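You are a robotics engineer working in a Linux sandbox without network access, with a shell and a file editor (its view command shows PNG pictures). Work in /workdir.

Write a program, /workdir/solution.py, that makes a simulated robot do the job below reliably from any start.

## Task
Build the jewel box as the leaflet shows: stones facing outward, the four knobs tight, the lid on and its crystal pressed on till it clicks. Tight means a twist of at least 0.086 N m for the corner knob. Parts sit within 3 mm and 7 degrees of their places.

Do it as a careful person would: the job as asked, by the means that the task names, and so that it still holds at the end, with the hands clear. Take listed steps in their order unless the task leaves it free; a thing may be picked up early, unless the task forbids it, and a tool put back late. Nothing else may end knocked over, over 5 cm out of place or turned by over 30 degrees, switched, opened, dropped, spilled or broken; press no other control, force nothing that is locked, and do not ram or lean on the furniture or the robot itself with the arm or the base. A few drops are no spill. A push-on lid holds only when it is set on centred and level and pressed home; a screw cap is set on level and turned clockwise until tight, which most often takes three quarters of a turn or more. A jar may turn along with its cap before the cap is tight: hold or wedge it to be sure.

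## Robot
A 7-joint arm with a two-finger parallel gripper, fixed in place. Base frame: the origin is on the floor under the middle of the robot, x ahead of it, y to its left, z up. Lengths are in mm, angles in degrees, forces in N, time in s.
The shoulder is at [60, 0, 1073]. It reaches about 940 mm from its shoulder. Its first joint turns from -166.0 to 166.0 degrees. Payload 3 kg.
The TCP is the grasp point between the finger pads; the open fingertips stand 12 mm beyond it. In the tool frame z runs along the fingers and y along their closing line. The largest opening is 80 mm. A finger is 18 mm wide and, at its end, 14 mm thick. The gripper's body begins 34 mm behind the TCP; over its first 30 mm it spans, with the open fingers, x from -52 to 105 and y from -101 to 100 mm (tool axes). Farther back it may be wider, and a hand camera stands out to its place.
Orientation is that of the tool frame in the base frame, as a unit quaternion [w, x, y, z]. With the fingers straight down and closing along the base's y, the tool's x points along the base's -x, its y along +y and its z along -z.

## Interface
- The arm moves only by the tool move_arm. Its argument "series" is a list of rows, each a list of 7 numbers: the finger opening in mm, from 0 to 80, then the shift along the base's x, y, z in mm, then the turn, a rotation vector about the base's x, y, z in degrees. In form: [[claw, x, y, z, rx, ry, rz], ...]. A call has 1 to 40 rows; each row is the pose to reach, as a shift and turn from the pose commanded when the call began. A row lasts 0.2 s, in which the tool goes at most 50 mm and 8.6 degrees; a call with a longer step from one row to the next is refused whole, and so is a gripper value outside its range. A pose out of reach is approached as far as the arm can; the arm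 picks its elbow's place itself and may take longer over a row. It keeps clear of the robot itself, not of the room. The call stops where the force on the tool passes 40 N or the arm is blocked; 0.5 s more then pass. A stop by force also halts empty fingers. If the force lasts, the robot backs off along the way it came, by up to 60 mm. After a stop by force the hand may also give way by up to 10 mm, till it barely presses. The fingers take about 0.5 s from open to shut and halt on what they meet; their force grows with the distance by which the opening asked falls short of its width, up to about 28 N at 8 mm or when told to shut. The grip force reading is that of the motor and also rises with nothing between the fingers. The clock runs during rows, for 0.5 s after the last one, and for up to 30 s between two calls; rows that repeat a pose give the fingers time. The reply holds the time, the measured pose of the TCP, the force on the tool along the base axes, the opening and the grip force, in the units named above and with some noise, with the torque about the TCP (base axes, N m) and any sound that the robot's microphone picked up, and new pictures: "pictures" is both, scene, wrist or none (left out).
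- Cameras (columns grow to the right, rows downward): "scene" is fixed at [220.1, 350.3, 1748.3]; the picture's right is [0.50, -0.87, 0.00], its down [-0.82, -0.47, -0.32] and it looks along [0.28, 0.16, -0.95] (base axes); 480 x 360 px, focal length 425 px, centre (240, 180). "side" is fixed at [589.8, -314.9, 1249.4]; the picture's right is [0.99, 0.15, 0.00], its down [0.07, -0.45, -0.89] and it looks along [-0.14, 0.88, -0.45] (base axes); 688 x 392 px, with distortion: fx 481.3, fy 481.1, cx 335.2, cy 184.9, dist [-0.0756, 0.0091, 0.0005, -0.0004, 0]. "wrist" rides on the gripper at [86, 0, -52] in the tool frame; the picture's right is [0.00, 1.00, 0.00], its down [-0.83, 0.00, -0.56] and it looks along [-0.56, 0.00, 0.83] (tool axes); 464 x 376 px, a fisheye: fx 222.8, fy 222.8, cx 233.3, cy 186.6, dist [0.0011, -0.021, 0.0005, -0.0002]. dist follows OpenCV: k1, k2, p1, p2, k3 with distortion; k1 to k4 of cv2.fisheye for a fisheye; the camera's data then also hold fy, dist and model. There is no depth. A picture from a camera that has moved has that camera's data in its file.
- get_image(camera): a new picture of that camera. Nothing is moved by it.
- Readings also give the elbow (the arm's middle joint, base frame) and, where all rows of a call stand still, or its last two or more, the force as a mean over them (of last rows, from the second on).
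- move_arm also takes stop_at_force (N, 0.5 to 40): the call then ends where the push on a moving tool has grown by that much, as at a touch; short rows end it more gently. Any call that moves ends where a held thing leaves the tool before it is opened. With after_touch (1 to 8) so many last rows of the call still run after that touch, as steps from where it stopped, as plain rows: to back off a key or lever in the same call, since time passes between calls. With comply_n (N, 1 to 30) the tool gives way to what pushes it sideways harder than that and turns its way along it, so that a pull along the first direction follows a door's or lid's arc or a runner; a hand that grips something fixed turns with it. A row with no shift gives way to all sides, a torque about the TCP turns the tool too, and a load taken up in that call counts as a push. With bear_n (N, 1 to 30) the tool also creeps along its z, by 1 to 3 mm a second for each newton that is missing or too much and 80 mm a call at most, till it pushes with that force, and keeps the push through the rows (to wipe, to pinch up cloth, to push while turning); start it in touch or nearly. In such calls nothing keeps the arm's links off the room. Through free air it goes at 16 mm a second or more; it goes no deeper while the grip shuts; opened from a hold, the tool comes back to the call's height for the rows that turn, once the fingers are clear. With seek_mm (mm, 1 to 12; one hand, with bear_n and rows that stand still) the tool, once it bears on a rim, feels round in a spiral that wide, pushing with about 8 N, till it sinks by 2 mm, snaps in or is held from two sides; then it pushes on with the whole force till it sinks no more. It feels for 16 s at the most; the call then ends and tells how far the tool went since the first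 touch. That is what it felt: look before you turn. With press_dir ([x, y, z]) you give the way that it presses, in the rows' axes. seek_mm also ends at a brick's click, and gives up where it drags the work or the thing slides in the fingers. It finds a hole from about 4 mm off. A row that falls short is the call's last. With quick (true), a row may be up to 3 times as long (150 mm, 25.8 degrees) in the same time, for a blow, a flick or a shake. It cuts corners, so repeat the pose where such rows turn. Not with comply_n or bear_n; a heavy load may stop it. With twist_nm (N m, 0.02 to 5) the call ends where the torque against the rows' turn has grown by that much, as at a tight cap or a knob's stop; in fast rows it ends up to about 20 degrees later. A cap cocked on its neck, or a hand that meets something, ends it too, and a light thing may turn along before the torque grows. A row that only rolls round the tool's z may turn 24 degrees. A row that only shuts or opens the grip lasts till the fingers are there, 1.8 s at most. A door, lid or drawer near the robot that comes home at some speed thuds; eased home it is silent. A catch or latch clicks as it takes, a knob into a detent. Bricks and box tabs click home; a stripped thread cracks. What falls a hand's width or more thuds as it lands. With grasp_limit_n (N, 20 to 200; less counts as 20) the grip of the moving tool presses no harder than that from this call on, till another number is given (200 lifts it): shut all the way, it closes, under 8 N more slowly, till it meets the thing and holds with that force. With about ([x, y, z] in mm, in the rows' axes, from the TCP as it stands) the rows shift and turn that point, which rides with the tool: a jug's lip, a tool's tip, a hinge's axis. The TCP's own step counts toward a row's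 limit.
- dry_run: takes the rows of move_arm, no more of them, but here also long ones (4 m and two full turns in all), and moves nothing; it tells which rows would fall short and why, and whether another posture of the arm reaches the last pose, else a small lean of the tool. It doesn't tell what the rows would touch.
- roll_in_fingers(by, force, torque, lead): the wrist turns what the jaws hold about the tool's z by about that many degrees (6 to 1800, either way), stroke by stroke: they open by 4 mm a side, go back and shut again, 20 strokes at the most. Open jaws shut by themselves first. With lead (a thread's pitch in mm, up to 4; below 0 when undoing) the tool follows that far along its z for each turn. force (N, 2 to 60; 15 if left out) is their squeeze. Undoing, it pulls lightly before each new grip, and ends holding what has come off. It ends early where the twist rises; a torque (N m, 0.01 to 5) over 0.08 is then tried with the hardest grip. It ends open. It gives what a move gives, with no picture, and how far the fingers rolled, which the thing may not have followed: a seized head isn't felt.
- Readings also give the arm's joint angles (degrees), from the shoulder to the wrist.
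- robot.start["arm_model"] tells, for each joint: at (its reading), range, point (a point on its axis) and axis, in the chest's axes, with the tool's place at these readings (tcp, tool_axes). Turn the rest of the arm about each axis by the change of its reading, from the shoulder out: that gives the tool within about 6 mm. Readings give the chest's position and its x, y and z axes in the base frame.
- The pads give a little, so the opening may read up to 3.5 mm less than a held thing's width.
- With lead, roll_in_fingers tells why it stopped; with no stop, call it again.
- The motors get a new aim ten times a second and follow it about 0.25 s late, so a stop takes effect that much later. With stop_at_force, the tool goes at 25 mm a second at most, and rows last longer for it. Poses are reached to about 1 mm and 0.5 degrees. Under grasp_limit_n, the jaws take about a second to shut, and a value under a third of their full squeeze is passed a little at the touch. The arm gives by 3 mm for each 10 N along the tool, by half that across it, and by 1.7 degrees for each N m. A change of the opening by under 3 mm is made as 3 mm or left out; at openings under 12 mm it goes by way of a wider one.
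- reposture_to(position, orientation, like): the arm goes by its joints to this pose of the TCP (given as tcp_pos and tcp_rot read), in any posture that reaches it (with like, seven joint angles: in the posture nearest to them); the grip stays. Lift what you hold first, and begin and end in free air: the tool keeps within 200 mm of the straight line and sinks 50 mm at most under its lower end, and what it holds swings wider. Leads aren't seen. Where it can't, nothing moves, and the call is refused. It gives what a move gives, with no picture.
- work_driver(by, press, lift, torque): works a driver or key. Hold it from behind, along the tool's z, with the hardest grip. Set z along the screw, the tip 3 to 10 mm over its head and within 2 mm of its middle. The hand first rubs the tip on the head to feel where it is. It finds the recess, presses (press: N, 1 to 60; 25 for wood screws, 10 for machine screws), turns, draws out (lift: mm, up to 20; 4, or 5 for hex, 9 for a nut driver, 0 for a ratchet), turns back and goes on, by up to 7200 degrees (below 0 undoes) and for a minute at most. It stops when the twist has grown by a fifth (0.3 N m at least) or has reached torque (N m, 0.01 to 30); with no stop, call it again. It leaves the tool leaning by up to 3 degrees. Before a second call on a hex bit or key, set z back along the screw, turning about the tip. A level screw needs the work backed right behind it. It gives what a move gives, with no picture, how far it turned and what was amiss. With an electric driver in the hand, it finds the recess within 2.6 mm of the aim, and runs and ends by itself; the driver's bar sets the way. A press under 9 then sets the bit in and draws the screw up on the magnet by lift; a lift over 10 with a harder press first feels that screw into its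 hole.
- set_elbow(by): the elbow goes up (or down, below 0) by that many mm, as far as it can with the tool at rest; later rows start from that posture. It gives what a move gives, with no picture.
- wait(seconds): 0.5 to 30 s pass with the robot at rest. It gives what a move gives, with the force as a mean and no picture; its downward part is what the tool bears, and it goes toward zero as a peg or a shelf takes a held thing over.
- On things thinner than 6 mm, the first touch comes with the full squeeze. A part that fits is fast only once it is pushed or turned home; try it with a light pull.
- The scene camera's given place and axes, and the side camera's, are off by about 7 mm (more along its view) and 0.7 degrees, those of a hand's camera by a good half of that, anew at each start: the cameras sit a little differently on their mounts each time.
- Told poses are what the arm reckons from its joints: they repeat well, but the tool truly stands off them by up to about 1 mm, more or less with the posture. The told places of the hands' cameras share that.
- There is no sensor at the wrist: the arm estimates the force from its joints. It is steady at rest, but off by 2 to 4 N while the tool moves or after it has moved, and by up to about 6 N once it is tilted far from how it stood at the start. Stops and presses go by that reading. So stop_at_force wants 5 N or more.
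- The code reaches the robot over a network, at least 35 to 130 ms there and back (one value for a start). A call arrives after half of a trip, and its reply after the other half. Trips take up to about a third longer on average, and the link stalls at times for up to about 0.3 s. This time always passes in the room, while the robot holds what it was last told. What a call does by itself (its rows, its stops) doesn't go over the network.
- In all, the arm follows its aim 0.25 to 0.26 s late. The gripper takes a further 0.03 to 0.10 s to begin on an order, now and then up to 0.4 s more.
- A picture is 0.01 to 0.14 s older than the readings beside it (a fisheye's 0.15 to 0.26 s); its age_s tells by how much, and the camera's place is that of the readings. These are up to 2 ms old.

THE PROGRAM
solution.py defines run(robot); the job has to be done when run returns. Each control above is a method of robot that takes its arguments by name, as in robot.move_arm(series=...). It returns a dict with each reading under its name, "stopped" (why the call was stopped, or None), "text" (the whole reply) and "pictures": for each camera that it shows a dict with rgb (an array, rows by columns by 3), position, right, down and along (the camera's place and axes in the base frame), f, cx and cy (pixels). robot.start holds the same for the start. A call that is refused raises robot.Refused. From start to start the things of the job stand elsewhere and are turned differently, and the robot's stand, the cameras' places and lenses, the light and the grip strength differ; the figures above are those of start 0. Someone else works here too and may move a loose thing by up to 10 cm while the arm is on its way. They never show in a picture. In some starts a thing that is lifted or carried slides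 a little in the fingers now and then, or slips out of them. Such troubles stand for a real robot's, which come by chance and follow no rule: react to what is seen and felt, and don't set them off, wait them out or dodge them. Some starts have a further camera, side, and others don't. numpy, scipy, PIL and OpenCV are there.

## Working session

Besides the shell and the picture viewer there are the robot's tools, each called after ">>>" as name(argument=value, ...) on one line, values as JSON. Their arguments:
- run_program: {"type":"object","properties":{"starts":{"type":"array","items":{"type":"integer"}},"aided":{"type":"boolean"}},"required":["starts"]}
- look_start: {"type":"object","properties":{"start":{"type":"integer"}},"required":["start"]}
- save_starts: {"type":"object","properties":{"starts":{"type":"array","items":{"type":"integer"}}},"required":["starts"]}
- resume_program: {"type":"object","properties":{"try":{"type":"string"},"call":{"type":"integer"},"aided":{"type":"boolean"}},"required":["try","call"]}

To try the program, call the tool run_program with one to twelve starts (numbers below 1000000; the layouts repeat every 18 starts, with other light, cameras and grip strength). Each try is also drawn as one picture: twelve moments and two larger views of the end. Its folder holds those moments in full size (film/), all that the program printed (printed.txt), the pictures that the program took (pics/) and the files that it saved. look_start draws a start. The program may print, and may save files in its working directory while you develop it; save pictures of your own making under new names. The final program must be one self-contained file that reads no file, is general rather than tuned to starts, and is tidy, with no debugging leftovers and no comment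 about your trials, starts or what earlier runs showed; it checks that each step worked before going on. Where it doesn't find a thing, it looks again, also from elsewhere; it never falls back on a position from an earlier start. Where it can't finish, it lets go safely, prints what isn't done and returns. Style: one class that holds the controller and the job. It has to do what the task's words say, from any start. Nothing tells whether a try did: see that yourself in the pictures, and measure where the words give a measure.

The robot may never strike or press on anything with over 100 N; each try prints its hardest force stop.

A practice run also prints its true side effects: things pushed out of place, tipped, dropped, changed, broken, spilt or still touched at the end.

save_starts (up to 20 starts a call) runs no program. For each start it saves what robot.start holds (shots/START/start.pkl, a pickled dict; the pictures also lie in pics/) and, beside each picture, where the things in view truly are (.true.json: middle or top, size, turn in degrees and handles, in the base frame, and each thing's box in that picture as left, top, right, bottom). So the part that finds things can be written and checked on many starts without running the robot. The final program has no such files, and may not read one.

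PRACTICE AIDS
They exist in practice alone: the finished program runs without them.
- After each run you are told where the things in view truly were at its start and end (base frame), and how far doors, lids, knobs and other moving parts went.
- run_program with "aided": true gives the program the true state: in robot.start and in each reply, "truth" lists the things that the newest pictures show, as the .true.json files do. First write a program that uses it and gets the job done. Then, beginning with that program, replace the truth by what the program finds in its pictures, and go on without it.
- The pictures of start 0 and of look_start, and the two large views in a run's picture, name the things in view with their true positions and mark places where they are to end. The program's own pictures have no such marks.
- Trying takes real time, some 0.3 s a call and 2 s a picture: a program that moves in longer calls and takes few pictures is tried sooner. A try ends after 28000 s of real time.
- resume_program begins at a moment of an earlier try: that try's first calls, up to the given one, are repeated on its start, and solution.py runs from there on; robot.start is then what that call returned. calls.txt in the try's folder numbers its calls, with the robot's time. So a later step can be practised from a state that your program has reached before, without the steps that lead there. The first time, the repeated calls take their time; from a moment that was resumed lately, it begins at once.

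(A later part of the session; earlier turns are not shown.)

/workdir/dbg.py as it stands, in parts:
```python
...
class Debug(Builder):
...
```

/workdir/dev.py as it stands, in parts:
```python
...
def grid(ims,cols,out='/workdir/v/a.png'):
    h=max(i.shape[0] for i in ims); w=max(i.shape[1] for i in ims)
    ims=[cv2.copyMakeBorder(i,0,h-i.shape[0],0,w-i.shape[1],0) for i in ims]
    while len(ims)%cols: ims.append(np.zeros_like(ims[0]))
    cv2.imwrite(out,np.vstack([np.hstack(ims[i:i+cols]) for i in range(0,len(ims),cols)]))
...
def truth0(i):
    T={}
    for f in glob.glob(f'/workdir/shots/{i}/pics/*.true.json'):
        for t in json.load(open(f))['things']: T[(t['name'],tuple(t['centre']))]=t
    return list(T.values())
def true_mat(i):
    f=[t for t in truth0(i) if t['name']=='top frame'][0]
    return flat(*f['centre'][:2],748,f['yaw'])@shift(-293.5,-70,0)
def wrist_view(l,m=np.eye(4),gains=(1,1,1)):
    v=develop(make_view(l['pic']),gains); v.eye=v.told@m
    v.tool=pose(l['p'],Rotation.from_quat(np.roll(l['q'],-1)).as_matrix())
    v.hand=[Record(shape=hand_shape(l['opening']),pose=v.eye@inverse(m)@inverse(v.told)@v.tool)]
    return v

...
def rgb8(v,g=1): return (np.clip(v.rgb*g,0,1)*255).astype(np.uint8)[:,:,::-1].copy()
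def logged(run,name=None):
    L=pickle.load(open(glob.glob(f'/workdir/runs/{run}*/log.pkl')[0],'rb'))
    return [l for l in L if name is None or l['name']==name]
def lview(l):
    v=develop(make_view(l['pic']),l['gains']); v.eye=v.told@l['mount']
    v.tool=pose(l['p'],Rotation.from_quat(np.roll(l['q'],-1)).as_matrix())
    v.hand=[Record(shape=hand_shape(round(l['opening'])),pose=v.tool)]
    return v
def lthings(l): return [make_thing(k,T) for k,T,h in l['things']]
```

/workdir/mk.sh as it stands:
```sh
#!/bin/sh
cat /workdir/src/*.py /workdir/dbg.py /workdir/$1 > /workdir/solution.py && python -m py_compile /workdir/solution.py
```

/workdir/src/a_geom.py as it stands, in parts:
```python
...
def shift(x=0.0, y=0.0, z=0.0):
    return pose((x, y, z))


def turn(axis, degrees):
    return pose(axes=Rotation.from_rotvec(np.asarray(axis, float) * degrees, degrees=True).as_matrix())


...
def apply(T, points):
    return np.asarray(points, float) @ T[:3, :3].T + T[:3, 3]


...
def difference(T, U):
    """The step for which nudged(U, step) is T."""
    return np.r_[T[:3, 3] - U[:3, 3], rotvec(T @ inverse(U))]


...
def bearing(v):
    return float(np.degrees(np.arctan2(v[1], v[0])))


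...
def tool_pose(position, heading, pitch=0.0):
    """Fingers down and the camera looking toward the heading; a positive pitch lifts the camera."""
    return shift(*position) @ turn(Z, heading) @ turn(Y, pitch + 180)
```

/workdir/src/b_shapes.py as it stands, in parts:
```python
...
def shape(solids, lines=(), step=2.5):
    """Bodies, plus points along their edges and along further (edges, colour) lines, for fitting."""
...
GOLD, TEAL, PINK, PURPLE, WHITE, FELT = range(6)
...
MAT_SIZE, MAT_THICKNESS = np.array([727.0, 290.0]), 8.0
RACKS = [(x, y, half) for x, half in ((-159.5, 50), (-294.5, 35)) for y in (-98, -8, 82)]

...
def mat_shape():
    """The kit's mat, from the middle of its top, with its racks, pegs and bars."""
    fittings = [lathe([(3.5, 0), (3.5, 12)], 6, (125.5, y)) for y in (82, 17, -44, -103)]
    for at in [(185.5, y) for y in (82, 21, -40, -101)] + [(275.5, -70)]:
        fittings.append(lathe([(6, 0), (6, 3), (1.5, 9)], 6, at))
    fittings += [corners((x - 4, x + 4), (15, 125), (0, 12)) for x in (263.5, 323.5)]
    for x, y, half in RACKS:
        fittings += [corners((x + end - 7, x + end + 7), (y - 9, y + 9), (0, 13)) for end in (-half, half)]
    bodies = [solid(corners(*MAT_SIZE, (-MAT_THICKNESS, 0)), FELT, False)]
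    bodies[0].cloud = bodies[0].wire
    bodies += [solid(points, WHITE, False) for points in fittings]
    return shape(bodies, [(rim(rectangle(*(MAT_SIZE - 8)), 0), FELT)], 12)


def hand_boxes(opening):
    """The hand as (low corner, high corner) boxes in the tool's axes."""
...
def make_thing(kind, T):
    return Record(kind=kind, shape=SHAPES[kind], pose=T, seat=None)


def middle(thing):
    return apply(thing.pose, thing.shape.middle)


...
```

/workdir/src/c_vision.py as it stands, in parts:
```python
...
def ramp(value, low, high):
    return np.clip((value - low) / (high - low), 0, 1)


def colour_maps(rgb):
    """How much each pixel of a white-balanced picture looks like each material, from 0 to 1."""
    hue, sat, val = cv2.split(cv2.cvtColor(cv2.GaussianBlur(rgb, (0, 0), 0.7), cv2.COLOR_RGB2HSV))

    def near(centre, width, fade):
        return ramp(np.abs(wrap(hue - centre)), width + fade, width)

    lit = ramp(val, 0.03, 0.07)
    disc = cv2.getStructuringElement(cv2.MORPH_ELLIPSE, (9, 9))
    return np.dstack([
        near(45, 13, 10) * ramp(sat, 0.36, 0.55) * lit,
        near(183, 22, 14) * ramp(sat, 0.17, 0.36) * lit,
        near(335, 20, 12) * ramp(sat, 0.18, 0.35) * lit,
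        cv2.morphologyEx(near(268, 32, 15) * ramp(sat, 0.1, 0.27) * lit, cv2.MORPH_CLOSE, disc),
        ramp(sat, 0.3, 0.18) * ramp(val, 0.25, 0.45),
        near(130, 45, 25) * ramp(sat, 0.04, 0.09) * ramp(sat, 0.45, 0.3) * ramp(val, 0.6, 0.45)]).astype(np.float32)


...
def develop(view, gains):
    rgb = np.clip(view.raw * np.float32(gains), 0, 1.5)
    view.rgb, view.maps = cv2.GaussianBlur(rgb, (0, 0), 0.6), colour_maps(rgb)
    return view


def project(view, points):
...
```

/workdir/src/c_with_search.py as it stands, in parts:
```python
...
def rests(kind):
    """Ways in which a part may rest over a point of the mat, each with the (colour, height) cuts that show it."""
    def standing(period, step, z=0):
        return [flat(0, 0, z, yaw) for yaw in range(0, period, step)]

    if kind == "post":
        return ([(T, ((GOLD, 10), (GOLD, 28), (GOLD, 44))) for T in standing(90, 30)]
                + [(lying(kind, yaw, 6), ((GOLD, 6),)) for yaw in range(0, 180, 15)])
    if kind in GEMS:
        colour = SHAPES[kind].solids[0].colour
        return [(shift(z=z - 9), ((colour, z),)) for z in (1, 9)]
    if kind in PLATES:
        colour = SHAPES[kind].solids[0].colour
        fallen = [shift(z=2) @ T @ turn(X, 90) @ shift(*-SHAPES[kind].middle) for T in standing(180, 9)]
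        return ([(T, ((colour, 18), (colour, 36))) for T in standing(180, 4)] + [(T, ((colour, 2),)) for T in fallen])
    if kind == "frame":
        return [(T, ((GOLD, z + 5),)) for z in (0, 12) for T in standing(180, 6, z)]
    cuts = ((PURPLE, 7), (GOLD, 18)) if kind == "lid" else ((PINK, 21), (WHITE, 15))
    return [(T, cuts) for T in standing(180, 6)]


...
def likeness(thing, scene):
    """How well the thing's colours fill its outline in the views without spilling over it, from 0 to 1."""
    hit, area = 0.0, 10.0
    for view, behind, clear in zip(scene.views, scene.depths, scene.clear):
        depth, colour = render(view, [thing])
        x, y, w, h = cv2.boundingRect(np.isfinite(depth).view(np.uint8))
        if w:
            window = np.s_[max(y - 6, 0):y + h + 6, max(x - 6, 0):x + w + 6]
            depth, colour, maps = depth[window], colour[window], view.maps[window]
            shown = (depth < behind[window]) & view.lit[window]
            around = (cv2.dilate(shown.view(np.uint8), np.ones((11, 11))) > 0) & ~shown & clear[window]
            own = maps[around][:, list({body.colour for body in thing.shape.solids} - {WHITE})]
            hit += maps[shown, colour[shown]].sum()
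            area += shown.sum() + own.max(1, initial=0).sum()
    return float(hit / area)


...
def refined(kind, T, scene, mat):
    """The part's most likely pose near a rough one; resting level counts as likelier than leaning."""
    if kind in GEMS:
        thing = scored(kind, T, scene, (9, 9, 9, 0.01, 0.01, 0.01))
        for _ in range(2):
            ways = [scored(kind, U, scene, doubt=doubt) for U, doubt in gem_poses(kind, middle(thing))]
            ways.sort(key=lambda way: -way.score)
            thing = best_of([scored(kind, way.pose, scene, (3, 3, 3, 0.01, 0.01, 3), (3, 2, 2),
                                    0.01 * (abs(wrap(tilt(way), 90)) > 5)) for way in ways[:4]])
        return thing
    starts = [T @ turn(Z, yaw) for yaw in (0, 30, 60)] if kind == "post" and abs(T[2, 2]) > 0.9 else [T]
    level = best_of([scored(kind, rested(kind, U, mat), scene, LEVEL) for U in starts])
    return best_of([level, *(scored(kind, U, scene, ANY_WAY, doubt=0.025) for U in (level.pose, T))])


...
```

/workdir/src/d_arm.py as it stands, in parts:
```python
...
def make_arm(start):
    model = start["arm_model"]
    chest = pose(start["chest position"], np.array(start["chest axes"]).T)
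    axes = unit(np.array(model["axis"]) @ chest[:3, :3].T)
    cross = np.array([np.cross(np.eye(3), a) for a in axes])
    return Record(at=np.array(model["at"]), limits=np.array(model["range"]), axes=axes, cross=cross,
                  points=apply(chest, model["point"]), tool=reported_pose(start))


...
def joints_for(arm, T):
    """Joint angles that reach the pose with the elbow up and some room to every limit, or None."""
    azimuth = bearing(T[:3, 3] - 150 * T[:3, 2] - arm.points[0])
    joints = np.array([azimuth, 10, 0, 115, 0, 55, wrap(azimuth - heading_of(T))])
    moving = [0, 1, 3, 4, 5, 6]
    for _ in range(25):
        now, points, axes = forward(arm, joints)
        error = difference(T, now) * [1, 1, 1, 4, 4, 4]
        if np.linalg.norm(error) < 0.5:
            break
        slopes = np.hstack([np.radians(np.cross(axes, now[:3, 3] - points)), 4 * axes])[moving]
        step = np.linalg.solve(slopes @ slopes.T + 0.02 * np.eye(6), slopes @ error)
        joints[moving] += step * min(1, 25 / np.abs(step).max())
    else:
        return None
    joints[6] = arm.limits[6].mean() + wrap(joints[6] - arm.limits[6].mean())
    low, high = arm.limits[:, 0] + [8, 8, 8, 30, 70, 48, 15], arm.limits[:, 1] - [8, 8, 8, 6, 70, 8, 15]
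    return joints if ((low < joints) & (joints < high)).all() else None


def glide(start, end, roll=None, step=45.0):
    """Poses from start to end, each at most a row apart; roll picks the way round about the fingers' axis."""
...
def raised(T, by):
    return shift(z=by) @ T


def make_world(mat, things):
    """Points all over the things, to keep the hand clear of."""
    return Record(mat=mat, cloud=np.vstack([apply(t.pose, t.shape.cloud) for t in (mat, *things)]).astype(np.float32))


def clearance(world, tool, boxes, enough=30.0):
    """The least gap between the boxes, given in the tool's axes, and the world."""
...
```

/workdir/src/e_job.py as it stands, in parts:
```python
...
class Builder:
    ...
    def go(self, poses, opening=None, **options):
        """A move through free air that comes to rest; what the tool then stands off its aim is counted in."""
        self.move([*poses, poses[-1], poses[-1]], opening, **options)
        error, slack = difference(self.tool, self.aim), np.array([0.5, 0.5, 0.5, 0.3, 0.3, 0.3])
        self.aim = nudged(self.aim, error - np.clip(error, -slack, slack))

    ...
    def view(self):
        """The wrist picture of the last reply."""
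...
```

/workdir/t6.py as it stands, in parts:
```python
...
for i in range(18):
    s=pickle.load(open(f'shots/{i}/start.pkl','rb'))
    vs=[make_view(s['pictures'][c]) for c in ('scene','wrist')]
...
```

View /workdir/v/a.png

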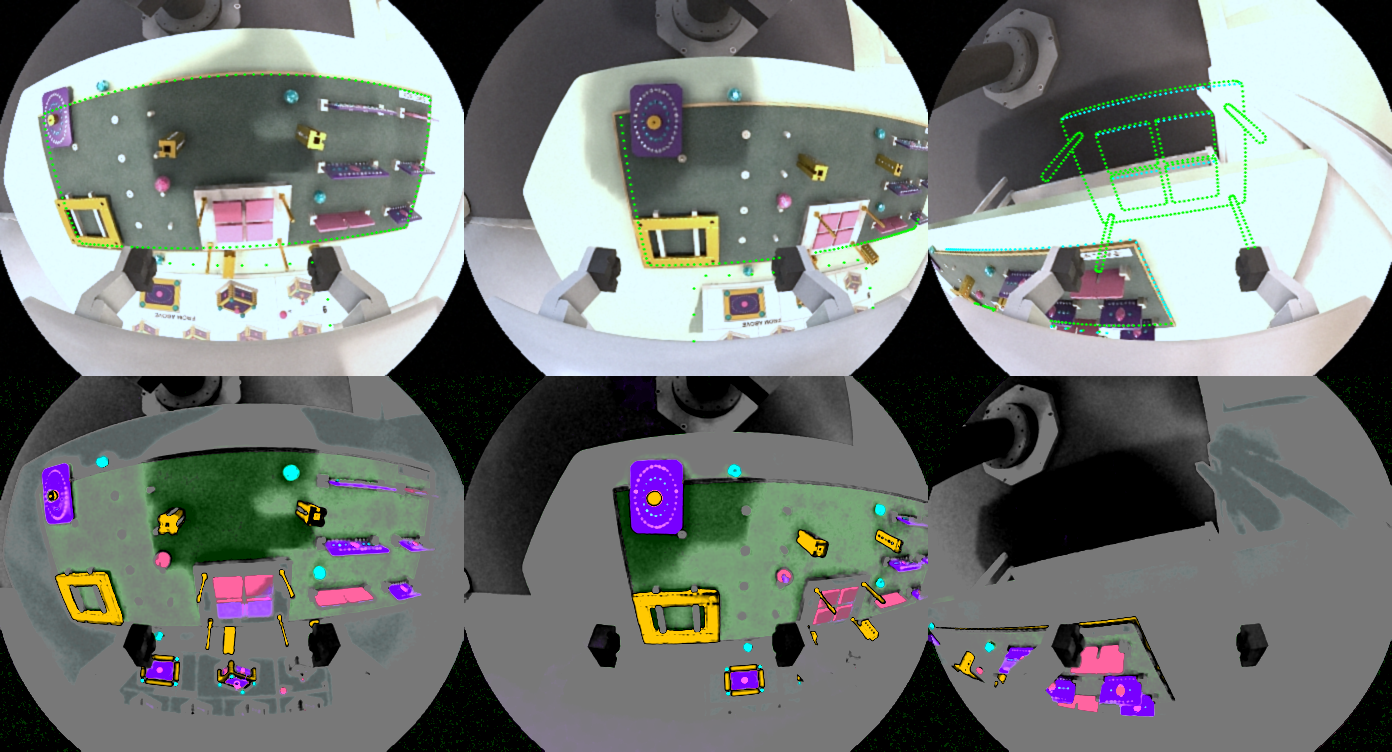

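```bash
cd /workdir && python - <<'E'
s=open('src/c_vision.py').read()
s=s.replace("rgb = np.clip(view.raw * np.float32(gains), 0, 1.5)","rgb = np.minimum(view.raw * np.float32(gains / np.min(gains)), 1)")
s=s.replace("        near(335, 20, 12) * ramp(sat, 0.18, 0.35) * lit,\n","        np.maximum(near(335, 20, 12) * ramp(sat, 0.18, 0.35) * lit, faded_pink),\n")
s=s.replace("near(268, 32, 15) * ramp(sat, 0.1, 0.27) * lit,","near(268, 30, 15) * ramp(sat, 0.1, 0.27) * lit * (1 - faded_pink),")
s=s.replace("    disc = cv2","    faded_pink = near(320, 25, 10) * ramp(sat, 0.1, 0.22) * ramp(val, 0.8, 0.95)\n    disc = cv2")
s=s.replace("        cv2.morphologyEx(near(268, 30, 15) * ramp(sat, 0.1, 0.27) * lit * (1 - faded_pink), cv2.MORPH_CLOSE, disc),","        cv2.morphologyEx(purple, cv2.MORPH_CLOSE, cv2.getStructuringElement(cv2.MORPH_ELLIPSE, (9, 9))),")
s=s.replace("    disc = cv2.getStructuringElement(cv2.MORPH_ELLIPSE, (9, 9))\n","    purple = near(268, 30, 15) * ramp(sat, 0.1, 0.27) * lit * (1 - faded_pink)\n")
open('src/c_vision.py','w').write(s)
s=open('src/c_with_search.py').read()
s=s.replace('''            shown = (depth < behind[window]) & view.lit[window]
''','''            shown = (depth < behind[window] + 4) & view.lit[window]
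            weight = np.where(colour[shown] == WHITE, 0.1, 1)
''').replace('''            hit += maps[shown, colour[shown]].sum()
            area += shown.sum() + own''','''            hit += (maps[shown, colour[shown]] * (depth[shown] < behind[window][shown] - 4)) @ weight
            area += weight.sum() + own''')
s=s.replace("if kind == \"lid\" else ((PINK, 21), (WHITE, 15))","if kind == \"lid\" else ((PINK, 21),)")
s=s.replace("cuts = ((PURPLE, 7), (GOLD, 18))","cuts = ((PURPLE, 7), (GOLD, 18))")
s=s.replace('''    starts = [T @ turn(Z, yaw) for yaw in (0, 30, 60)] if kind == "post" and abs(T[2, 2]) > 0.9 else [T]
''','''    yaws = {"post": (0, 30, 60), "base": (0, 90)}.get(kind, (0,))
    starts = [T @ turn(Z, yaw) for yaw in yaws] if abs(T[2, 2]) > 0.9 else [T]
''')
open('src/c_with_search.py','w').write(s)
s=open('src/b_shapes.py').read()
s=s.replace("((-159.5, 50), (-294.5, 35)) for y in (-98, -8, 82)","((-164.5, 50), (-299.5, 35)) for y in (-100, -10, 80)")
s=s.replace("(125.5, y)) for y in (82, 17, -44, -103)","(121, y)) for y in (80, 19, -42, -103)").replace("[(185.5, y) for y in (82, 21, -40, -101)] + [(275.5, -70)]","[(181, y) for y in (80, 19, -42, -103)] + [(271, -72)]").replace("for x in (263.5, 323.5)","for x in (259, 319)")
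open('src/b_shapes.py','w').write(s)
s=open('dev.py').read()
s=s.replace("@shift(-293.5,-70,0)","@shift(-289,-69.5,0)").replace("gains=(1,1,1)","gains=np.ones(3)")
open('dev.py','w').write(s)
E
cat > t9.py <<'E'
from dev import *
s=pickle.load(open('shots/2/start.pkl','rb')); arm=make_arm(s); print(arm.at,arm.limits.tolist())
L=logged('009_start2'); l0=L[-1]; th=lthings(l0); mat=make_thing('mat',l0['mat'])
p=min(th[2:],key=lambda p:bearing(middle(p))); print(p.kind,middle(p))
for h in (-65,55,175):
    T=tool_pose((*middle(p)[:2],870),15+h); print(joints_for(arm,T),clearance(make_world(mat,th),T,hand_boxes(80)))
L=logged('009_start16'); ims=[]
for n,c in (('frame',(230,0,0)),('long panel',(-200,-50,0))):
  for l in [l for l in L if l['name'].startswith(n)][1:3]:
    v=lview(l); mat=make_thing('mat',L[-1]['mat']); im=cv2.resize(rgb8(v),None,fx=1.5,fy=1.5,interpolation=cv2.INTER_CUBIC)
    for b in mat.shape.solids[1:]:
        for q in project(v,apply(mat.pose,b.points)): cv2.circle(im,tuple(int(x) for x in q*1.5),1,(0,0,255),-1)
    ims.append(im[:430])
grid(ims,2)
E
python t9.py
```

```text
[ 86.47  -0.15   3.08 130.87   0.07  49.2   89.49] [[-164.0, 164.0], [-99.0, 99.0], [-164.0, 164.0], [6.0, 174.0], [-164.0, 164.0], [-33.0, 179.0], [-209.0, 119.0]]
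post [468.5  113.99 775.61]
[ 15.57   2.06   0.   151.91   0.05  26.07  65.51] 30.0
[ 15.58   2.     0.   152.03  -0.12  25.96 -54.32] 30.0
[  15.53    2.      0.    152.03    0.09   25.92 -174.57] 30.0
```

View /workdir/v/a.png

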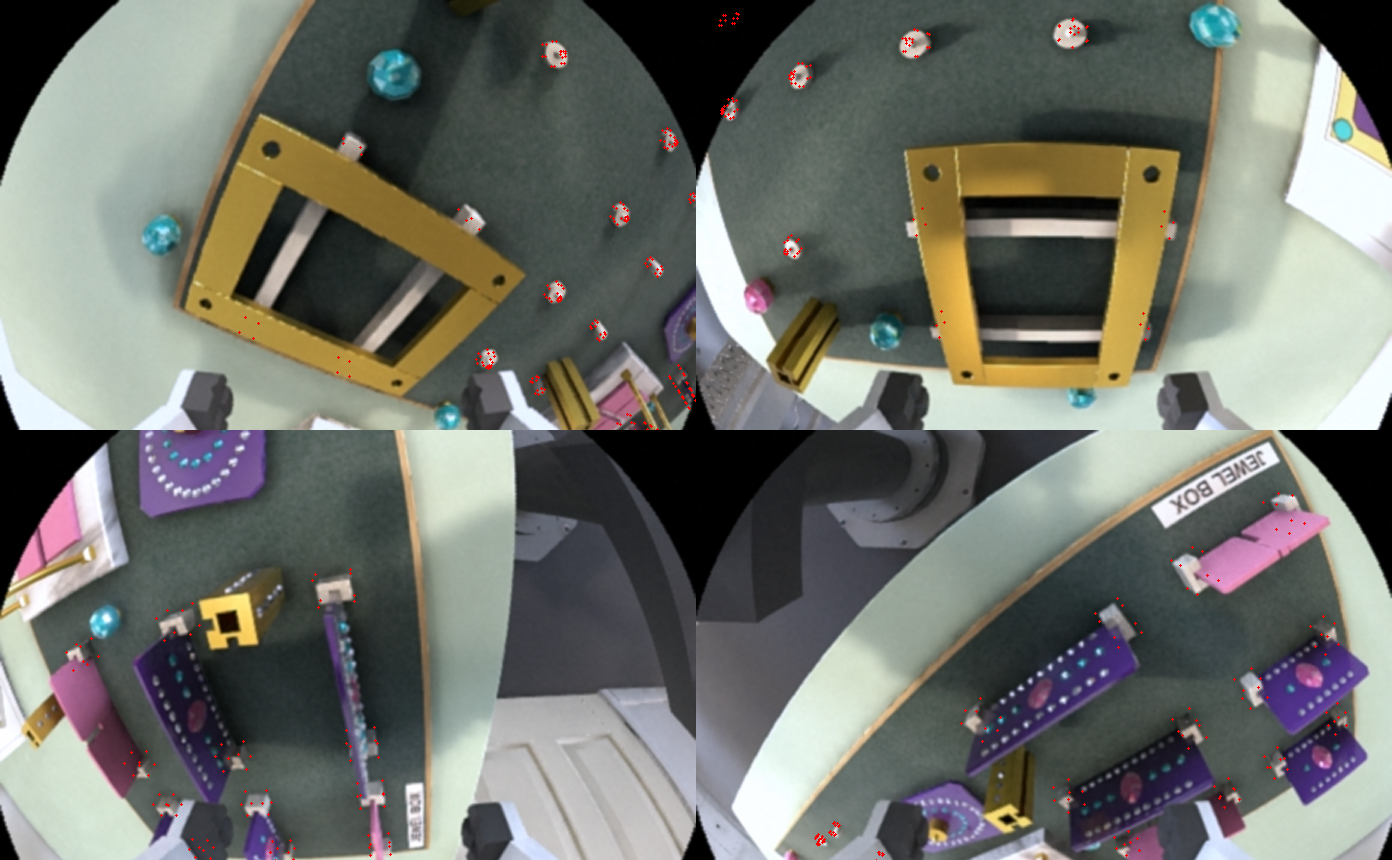

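```bash
cd /workdir && sed -i 's/(15, 125), (0, 12)/(10, 129), (0, 12)/' src/b_shapes.py && cat > t9.py <<'E'
from dev import *
src=open('src/d_arm.py').read().replace("return joints if ((low < joints) & (joints < high)).all() else None","return joints")
exec(src)
s=pickle.load(open('shots/2/start.pkl','rb')); arm=make_arm(s)
for r in (240,270,300,350,420):
    for z in (755,850,1000):
        print(r,z,[None if (q:=joints_for(arm,tool_pose((60+r,0,z),0,p))) is None else q[[1,3,5]].round().astype(int).tolist() for p in (-30,-15,0,15,45)])
for i in range(18):
    tr=truth0(i); r=[(np.hypot(t['centre'][0]-60,t['centre'][1]).round(),t['name'][:12],int(t['tilt'])) for t in tr]
    s=pickle.load(open(f'shots/{i}/start.pkl','rb'))
    print(i,[(int(a),b,c) for a,b,c in sorted(r)[:2]+sorted(r)[-2:]],s['chest position'][2])
E
python t9.py
```

```text
240 755 [[52, 178, -80], [31, 181, -47], [16, 178, -14], [12, 171, 12], [22, 151, 52]]
240 850 [[9, 193, -53], [-19, 192, -8], [-23, 185, 18], [-16, 175, 37], [4, 154, 67]]
240 1000 [[-106, 198, 58], [-77, 186, 56], [-59, 176, 63], [-44, 166, 73], [-18, 149, 94]]
270 755 [[46, 176, -72], [28, 177, -40], [16, 174, -10], [13, 166, 15], [24, 145, 55]]
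270 850 [[7, 190, -46], [-14, 187, -9], [-16, 179, 17], [-11, 169, 37], [7, 149, 69]]
270 1000 [[-79, 193, 36], [-63, 182, 46], [-50, 172, 58], [-37, 162, 70], [-13, 144, 94]]
300 755 [[42, 173, -65], [26, 174, -34], [17, 169, -6], [15, 161, 19], [27, 140, 58]]
300 850 [[6, 185, -42], [-9, 182, -8], [-11, 174, 17], [-7, 164, 37], [11, 143, 71]]
300 1000 [[-61, 188, 24], [-52, 178, 40], [-42, 167, 54], [-30, 157, 68], [-8, 138, 94]]
350 755 [[38, 167, -55], [25, 167, -27], [19, 161, 0], [19, 153, 24], [31, 130, 64]]
350 850 [[8, 178, -35], [-3, 173, -6], [-4, 165, 19], [0, 155, 39], [17, 133, 75]]
350 1000 [[-42, 179, 12], [-38, 170, 33], [-30, 160, 50], [-20, 149, 66], [0, 129, 96]]
420 755 [[35, 158, -44], [26, 156, -17], [23, 149, 8], [25, 140, 30], [38, 116, 71]]
420 850 [[12, 166, -28], [5, 161, -1], [5, 153, 22], [9, 142, 43], [26, 118, 81]]
420 1000 [[-24, 168, 7], [-22, 159, 29], [-16, 148, 49], [-8, 137, 66], [12, 114, 99]]
0 [(496, 'corner knob', 180), (545, 'jewel box li', 0), (783, 'long divider', 0), (835, 'short panel', 0)] 1073.1
1 [(357, 'corner post', 0), (360, 'long panel', 0), (602, 'corner knob', 0), (603, 'top frame', 0)] 1073.3
2 [(285, 'corner knob', 90), (300, 'corner knob', 94), (624, 'short panel', 0), (690, 'short panel', 0)] 1073.0
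3 [(440, 'jewel box li', 0), (480, 'corner post', 0), (718, 'corner knob', 0), (750, 'corner post', 0)] 1072.8
4 [(312, 'corner knob', 0), (352, 'corner post', 0), (676, 'short panel', 0), (736, 'short panel', 0)] 1072.9
5 [(294, 'corner post', 90), (332, 'corner knob', 0), (632, 'short panel', 0), (698, 'short panel', 0)] 1073.0
6 [(426, 'jewel box li', 0), (438, 'corner post', 0), (724, 'corner knob', 0), (786, 'short panel', 0)] 1073.3
7 [(439, 'corner knob', 117), (526, 'corner knob', 0), (790, 'corner post', 90), (853, 'short panel', 0)] 1073.0
8 [(286, 'corner knob', 90), (308, 'jewel box li', 10), (605, 'short panel', 0), (674, 'short panel', 0)] 1073.0
9 [(394, 'corner knob', 90), (452, 'jewel box li', 0), (677, 'top frame', 0), (718, 'short panel', 0)] 1073.1
10 [(421, 'corner knob', 0), (451, 'corner knob', 50), (701, 'long divider', 0), (764, 'short panel', 0)] 1072.8
11 [(333, 'jewel box li', 9), (335, 'corner knob', 0), (634, 'corner post', 0), (654, 'short panel', 0)] 1073.0
12 [(442, 'corner post', 0), (472, 'corner post', 0), (748, 'corner post', 0), (749, 'short panel', 0)] 1072.9
13 [(343, 'corner knob', 0), (381, 'jewel box li', 0), (744, 'corner post', 0), (775, 'short panel', 0)] 1073.1
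14 [(325, 'corner post', 90), (433, 'jewel box li', 0), (707, 'short panel', 0), (774, 'short panel', 0)] 1072.9
15 [(482, 'corner post', 0), (485, 'jewel box li', 0), (795, 'corner post', 0), (805, 'short panel', 0)] 1072.8
16 [(447, 'long panel', 0), (454, 'jewel box li', 0), (669, 'short panel', 0), (693, 'corner knob', 0)] 1073.2
17 [(388, 'jewel box li', 9), (467, 'corner knob', 0), (683, 'corner post', 0), (743, 'short panel', 0)] 1072.9
```

```bash
cd /workdir && cat > x4.py <<'E'
def run(robot):
    b=Debug(robot); arm=b.arm; out=open('out.txt','w')
    import inspect as I
    def ik(T):
        lim=arm.limits.copy(); arm.limits=lim+[[-200,200]]*7; q=joints_for(arm,T); arm.limits=lim; return q
    az=45; d=np.array([np.cos(np.radians(az)),np.sin(np.radians(az)),0])
    mid=tool_pose((60,0,950)+480*d,az); b.go(glide(b.aim,mid))
    for r,z in ((285,757),(285,850),(330,757),(800,795),(820,795),(850,795)):
        for h in (-90,-45,0,45,90,135,180):
            for p in ((-28,0,20,45) if r<500 else (0,20)):
                T=tool_pose((60,0,z)+r*d,az+h,p); q=ik(T)
                path=glide(b.aim,raised(T,90),h)+glide(raised(T,90),T)
                rows=[[40,*difference(U,b.aim).tolist()] for U in path]
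                try: o=robot.dry_run(series=rows)
                except robot.Refused as e: o={'text':str(e)}
                out.write('%s %s %s %s %s | %s\n'%(r,z,h,p,None if q is None else q[[1,3,4,5,6]].round().astype(int).tolist(),o['text'].replace('\n',' ')))
    print(o); out.close()
E
sh mk.sh x4.py
```

```text
(no output)
```

>>> run_program(starts=[2], aided=true)

```text
start 2: the program ran to its end; ended at 12 s after 127 calls; force stops 0; side effects: none; picture: runs/010_start2/film.png
truly, at the start (base frame, mm): marble base middle [321.0, 473.0, 791.0], turned -44.0 degrees; corner post middle [468.0, 114.0, 776.0], turned -144.0 degrees; corner post middle [440.0, 316.0, 776.0], turned -111.0 degrees; corner post middle [473.0, 405.0, 776.0], turned -141.0 degrees; corner post middle [460.0, 165.0, 776.0], turned 49.0 degrees; long panel middle [84.0, 465.0, 776.0], turned -44.0 degrees; short panel middle [50.0, 624.0, 776.0], turned -44.0 degrees; long panel middle [147.0, 530.0, 776.0], turned -44.0 degrees; short panel middle [112.0, 688.0, 776.0], turned -44.0 degrees; long divider middle [209.0, 595.0, 770.0], turned -44.0 degrees; short divider middle [-13.0, 559.0, 770.0], turned -44.0 degrees; jewel box lid middle [212.0, 324.0, 762.0], turned 46.0 degrees; top frame middle [528.0, 272.0, 763.0], turned -44.0 degrees; corner knob middle [255.0, 208.0, 749.0], turned -42.0 degrees; corner knob middle [472.0, 462.0, 749.0], turned 150.0 degrees; corner knob middle [319.0, 151.0, 749.0], turned -40.0 degrees
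truly, at the end (base frame, mm): marble base middle [321.0, 473.0, 791.0], turned -44.0 degrees; corner post middle [468.0, 114.0, 776.0], turned -144.0 degrees; corner post middle [440.0, 316.0, 776.0], turned -111.0 degrees; corner post middle [473.0, 405.0, 776.0], turned -141.0 degrees; corner post middle [460.0, 165.0, 776.0], turned 49.0 degrees; long panel middle [84.0, 465.0, 776.0], turned -44.0 degrees; short panel middle [50.0, 624.0, 776.0], turned -44.0 degrees; long panel middle [147.0, 530.0, 776.0], turned -44.0 degrees; short panel middle [112.0, 688.0, 776.0], turned -44.0 degrees; long divider middle [209.0, 595.0, 770.0], turned -44.0 degrees; short divider middle [-13.0, 559.0, 770.0], turned -44.0 degrees; jewel box lid middle [212.0, 324.0, 762.0], turned 46.0 degrees; top frame middle [528.0, 272.0, 763.0], turned -44.0 degrees; corner knob middle [255.0, 208.0, 749.0], turned -42.0 degrees; corner knob middle [472.0, 462.0, 749.0], turned 150.0 degrees; corner knob middle [319.0, 151.0, 749.0], turned -40.0 degrees
 283.0 degrees; another posture of the arm reaches the last pose)', 'would fall short': 'row 26 (row 26: the arm is stretched; short by 35.0 mm and 283.0 degrees; another posture of the arm reaches the last pose)', 'truth': [{'name': 'marble base', 'centre': [321.0, 473.0, 791.0], 'size': [142.0, 112.0, 86.0], 'yaw': -44.0, 'tilt': 0, 'foot_top_z': [748.0, 834.0]}, {'name': 'corner post', 'centre': [468.0, 114.0, 776.0], 'size': [20.0, 20.0, 56.0], 'yaw': -144.0, 'tilt': 0, 'foot_top_z': [748.0, 804.0]}, {'name': 'corner post', 'centre': [440.0, 316.0, 776.0], 'size': [20.0, 20.0, 56.0], 'yaw': -111.0, 'tilt': 0, 'foot_top_z': [748.0, 804.0]}, {'name': 'corner post', 'centre': [473.0, 405.0, 776.0], 'size': [20.0, 20.0, 56.0], 'yaw':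 -141.0, 'tilt': 0, 'foot_top_z': [748.0, 804.0]}, {'name': 'corner post', 'centre': [460.0, 165.0, 776.0], 'size': [20.0, 20.0, 56.0], 'yaw': 49.0, 'tilt': 0, 'foot_top_z': [748.0, 804.0]}, {'name': 'long panel', 'centre': [84.0, 465.0, 776.0], 'size': [99.0, 4.0, 55.0], 'yaw': -44.0, 'tilt': 0, 'foot_top_z': [748.0, 803.0]}, {'name': 'short panel', 'centre': [50.0, 624.0, 776.0], 'size': [69.0, 4.0, 55.0], 'yaw': -44.0, 'tilt': 0, 'foot_top_z': [748.0, 803.0]}, {'name': 'long panel', 'centre': [147.0, 530.0, 776.0], 'size': [99.0, 4.0, 55.0], 'yaw': -44.0, 'tilt': 0, 'foot_top_z': [748.0, 803.0]}, {'name': 'short panel', 'centre': [112.0, 688.0, 776.0], 'size': [69.0, 4.0, 55.0], 'yaw': -44.0, 'tilt': 0, 'foot_top_z': [748.0, 803.0]}, {'name': 'long divider', 'centre': [209.0, 595.0, 770.0], 'size': [105.0, 3.0, 44.0], 'yaw': -44.0, 'tilt': 0, 'foot_top_z': [748.0, 792.0]}, {'name': 'short divider', 'centre': [-13.0, 559.0, 770.0], 'size': [75.0, 3.0, 44.0], 'yaw': -44.0, 'tilt': 0, 'foot_top_z': [748.0, 792.0]}, {'name': 'jewel box lid', 'centre': [212.0, 324.0, 762.0], 'size': [100.0, 70.0, 28.0], 'yaw': 46.0, 'tilt': 0, 'foot_top_z': [748.0, 776.0]}, {'name': 'top frame', 'centre': [528.0, 272.0, 763.0], 'size': [132.0, 102.0, 6.0], 'yaw': -44.0, 'tilt': 0, 'foot_top_z': [760.0, 766.0]}, {'name': 'corner knob', 'centre': [255.0, 208.0, 749.0], 'size': [19.0, 19.0, 20.0], 'yaw': -42.0, 'tilt': 90, 'foot_top_z': [736.0, 763.0]}, {'name': 'corner knob', 'centre': [472.0, 462.0, 749.0], 'size': [19.0, 19.0, 20.0], 'yaw': 150.0, 'tilt': 90, 'foot_top_z': [738.0, 761.0]}, {'name': 'corner knob', 'centre': [319.0, 151.0, 749.0], 'size': [19.0, 19.0, 20.0], 'yaw': -40.0, 'tilt': 94, 'foot_top_z': [735.0, 764.0]}], 'pictures': {}}
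```

```bash
cd /workdir && f=runs/010_start2/out.txt; head -3 $f | cut -c1-700; cut -d'|' -f2 $f | sed 's/[0-9.-]\+/N/g' | cut -c1-260 | sort | uniq -c | sort -rn | head -12
```

```text
285 757 -90 -28 [15, 161, -78, 29, -189] | every row is in reach
285 757 -90 0 [16, 172, 0, -7, 90] | every row is in reach
285 757 -90 20 [14, 162, 81, 20, 12] | every row is in reach
     71  every row is in reach
     11  would fall short: row N, N, N (row N: the arm is stretched; short by N mm and N degrees; no clear posture reaches the last pose from here; it does with the tool turned by [N, N, N] degrees about the base axes)
      9  would fall short: row N, N, N, N (row N: the arm is stretched; short by N mm and N degrees; no clear posture reaches the last pose from here)
      7  would fall short: row N, N (row N: the arm would meet the robot's body; short by N mm and N degrees; another posture of the arm reaches the last pose)
      5  would fall short: row N, N (row N: joint N at its end (N is at the shoulder); short by N mm and N degrees; another posture of the arm reaches the last pose)
      4  would fall short: row N, N, N, N, N (row N: the arm is stretched; short by N mm and N degrees; no clear posture reaches the last pose from here)
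      3  would fall short: row N, N, N (row N: the arm is stretched; short by N mm and N degrees; no clear posture reaches the last pose from here)
      3  would fall short: row N (row N: the arm would meet the robot's body; short by N mm and N degrees; another posture of the arm reaches the last pose)
      2  would fall short: row N, N, N, N (row N: the arm would meet the robot's body; short by N mm and N degrees; another posture of the arm reaches the last pose)
      2  would fall short: row N, N, N, N (row N: joint N at its end (N is at the shoulder); short by N mm and N degrees; another posture of the arm reaches the last pose)
      1  would fall short: row N, N, N, N, N, N, N (row N: the arm would meet the robot's body; short by N mm and N degrees; no clear posture reaches the last pose from here; it does with the tool turned by [N, N, N] degrees about the base axes)
      1  would fall short: row N, N, N, N, N, N, N (row N: the arm would meet the robot's body; short by N mm and N degrees; another posture of the arm reaches the last pose)
```

```bash
cd /workdir && f=runs/010_start2/out.txt; sed 's/every row is in reach/ok/; s/would fall short: row [0-9, ]*(row [0-9]*: //; s/the arm //; s/; short by/,/; s/ mm and / /; s/ degrees.*//; s/would meet the robot.s body/BODY/; s/ at its end (1 is at the shoulder)//; s/, / /g' $f | awk '{k=$1" "$2" "$3; $1=$2=$3=""; a[k]=a[k]" ;"$0; if(!(k in o)){o[k]=1; ord[n++]=k}} END{for(i=0;i<n;i++) print ord[i],a[ord[i]]}' | sed 's/  */ /g' | grep -v '^850'
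```

```text
285 757 -90 ; -28 [15 161 -78 29 -189] | ok ; 0 [16 172 0 -7 90] | ok ; 20 [14 162 81 20 12] | ok ; 45 [20 157 70 46 5] | ok
285 757 -45 ; -28 [14 162 -128 26 -186] | joint 4 7 25.0 6.0 ; 0 [16 172 0 -7 45] | ok ; 20 [14 161 38 23 8] | ok ; 45 [23 147 29 53 7] | ok
285 757 0 ; -28 [41 175 0 -64 0] | BODY 34.0 0.0 ; 0 [16 172 0 -7 0] | joint 4 11.0 0.0 ; 20 [15 161 0 25 0] | ok ; 45 [25 143 0 57 0] | ok
285 757 45 ; -28 [14 162 128 26 -174] | ok ; 0 [16 172 0 -7 -45] | joint 4 11.0 0.0 ; 20 [14 161 -38 23 -7] | ok ; 45 [23 147 -30 53 -6] | ok
285 757 90 ; -28 [15 161 78 29 -171] | ok ; 0 [16 172 0 -7 -90] | joint 4 11.0 0.0 ; 20 [14 162 -82 20 -11] | ok ; 45 [19 157 -70 46 -5] | ok
285 757 135 ; -28 [16 158 34 33 -173] | ok ; 0 [16 172 0 -7 -135] | BODY 13.0 0.0 ; 20 [15 160 -128 16 -12] | ok ; 45 [17 166 -122 46 3] | BODY 7.0 5.0
285 757 180 ; -28 [17 155 0 36 -180] | BODY 3.0 26.0 ; 0 [16 172 0 -7 -180] | BODY 1.0 8.0 ; 20 [31 176 0 -47 -180] | BODY 21.0 164.0 ; 45 [62 168 0 -95 -180] | BODY 11.0 9.0
285 850 -90 ; -28 [-10 170 -52 36 -215] | ok ; 0 [-14 177 0 17 90] | ok ; 20 [-12 172 46 29 45] | ok ; 45 [-3 164 56 53 22] | ok
285 850 -45 ; -28 [-13 174 -99 18 -223] | joint 4 7.0 2.0 ; 0 [-14 177 0 17 45] | ok ; 20 [-8 166 21 39 23] | ok ; 45 [6 151 25 65 13] | ok
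285 850 0 ; -28 [3 187 0 -39 0] | BODY 12.0 2.0 ; 0 [-14 177 0 17 0] | ok ; 20 [-6 163 0 43 0] | ok ; 45 [9 146 0 70 0] | ok
285 850 45 ; -28 [-13 174 99 18 -137] | joint 4 7.0 2.0 ; 0 [-14 177 0 17 -45] | ok ; 20 [-8 166 -21 39 -23] | ok ; 45 [6 151 -25 65 -13] | ok
285 850 90 ; -28 [-10 170 52 36 -145] | ok ; 0 [-14 177 0 17 -90] | ok ; 20 [-12 172 -46 29 -45] | ok ; 45 [-3 164 -56 53 -22] | ok
285 850 135 ; -28 [-4 161 23 48 -162] | ok ; 0 [-14 177 0 17 -135] | ok ; 20 [-12 174 -84 12 -62] | BODY 8.0 6.0 ; 45 [-12 176 -107 38 -22] | BODY 7.0 5.0
285 850 180 ; -28 [-2 158 0 52 -180] | BODY 6.0 46.0 ; 0 [-14 177 0 17 -180] | BODY 3.0 26.0 ; 20 [-7 186 0 -19 -180] | BODY 6.0 5.0 ; 45 [34 184 0 -83 -180] | joint 4 5 3.0 2.0
330 757 -90 ; -28 [18 155 -72 29 -196] | ok ; 0 [17 165 0 -2 90] | ok ; 20 [17 156 73 21 20] | ok ; 45 [22 150 68 47 10] | ok
330 757 -45 ; -28 [17 156 -123 23 -193] | ok ; 0 [17 165 0 -2 45] | ok ; 20 [18 154 32 26 13] | ok ; 45 [27 140 29 57 9] | ok
330 757 0 ; -28 [36 170 0 -55 0] | ok ; 0 [17 165 0 -2 0] | ok ; 20 [18 153 0 29 0] | ok ; 45 [29 134 0 62 0] | ok
330 757 45 ; -28 [17 156 123 23 -167] | ok ; 0 [17 165 0 -2 -45] | ok ; 20 [17 154 -32 26 -13] | ok ; 45 [27 140 -29 57 -9] | ok
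330 757 90 ; -28 [18 155 72 29 -164] | ok ; 0 [17 165 0 -2 -90] | ok ; 20 [17 156 -73 21 -20] | ok ; 45 [22 151 -68 47 -10] | ok
330 757 135 ; -28 [19 150 31 36 -169] | ok ; 0 [17 165 0 -2 -135] | ok ; 20 [18 154 -120 15 -21] | ok ; 45 [18 160 -121 44 -2] | ok
330 757 180 ; -28 [21 147 0 40 -180] | BODY 2.0 20.0 ; 0 [17 165 0 -2 -180] | BODY 1.0 8.0 ; 20 [29 170 0 -39 -180] | ok ; 45 [55 165 0 -85 -180] | BODY 42.0 334.0
800 795 -90 ; 0 [74 39 0 67 90] | ok ; 20 None | ok
800 795 -45 ; 0 [74 39 0 67 45] | ok ; 20 None | is stretched 42.0 6.0
800 795 0 ; 0 [74 39 0 67 0] | ok ; 20 None | is stretched 17.0 1.0
800 795 45 ; 0 [74 40 0 66 -45] | ok ; 20 None | is stretched 42.0 6.0
800 795 90 ; 0 [74 40 0 66 -90] | ok ; 20 [80 30 -21 73 -79] | ok
800 795 135 ; 0 [74 40 0 66 -135] | ok ; 20 [61 67 -23 39 -117] | ok
800 795 180 ; 0 [74 40 0 66 -180] | joint 7 6.0 44.0 ; 20 [59 75 0 26 -180] | joint 7 4.0 27.0
820 795 -90 ; 0 None | is stretched 14.0 3.0 ; 20 None | is stretched 17.0 4.0
820 795 -45 ; 0 None | is stretched 13.0 2.0 ; 20 None | is stretched 17.0 2.0
820 795 0 ; 0 None | is stretched 13.0 0.0 ; 20 None | is stretched 32.0 2.0
820 795 45 ; 0 None | is stretched 13.0 1.0 ; 20 None | is stretched 17.0 2.0
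820 795 90 ; 0 None | is stretched 13.0 3.0 ; 20 None | is stretched 17.0 5.0
820 795 135 ; 0 None | is stretched 13.0 5.0 ; 20 [67 58 -21 44 -119] | ok
820 795 180 ; 0 None | is stretched 13.0 6.0 ; 20 [63 67 0 30 -180] | is stretched 28.0 226.0
```

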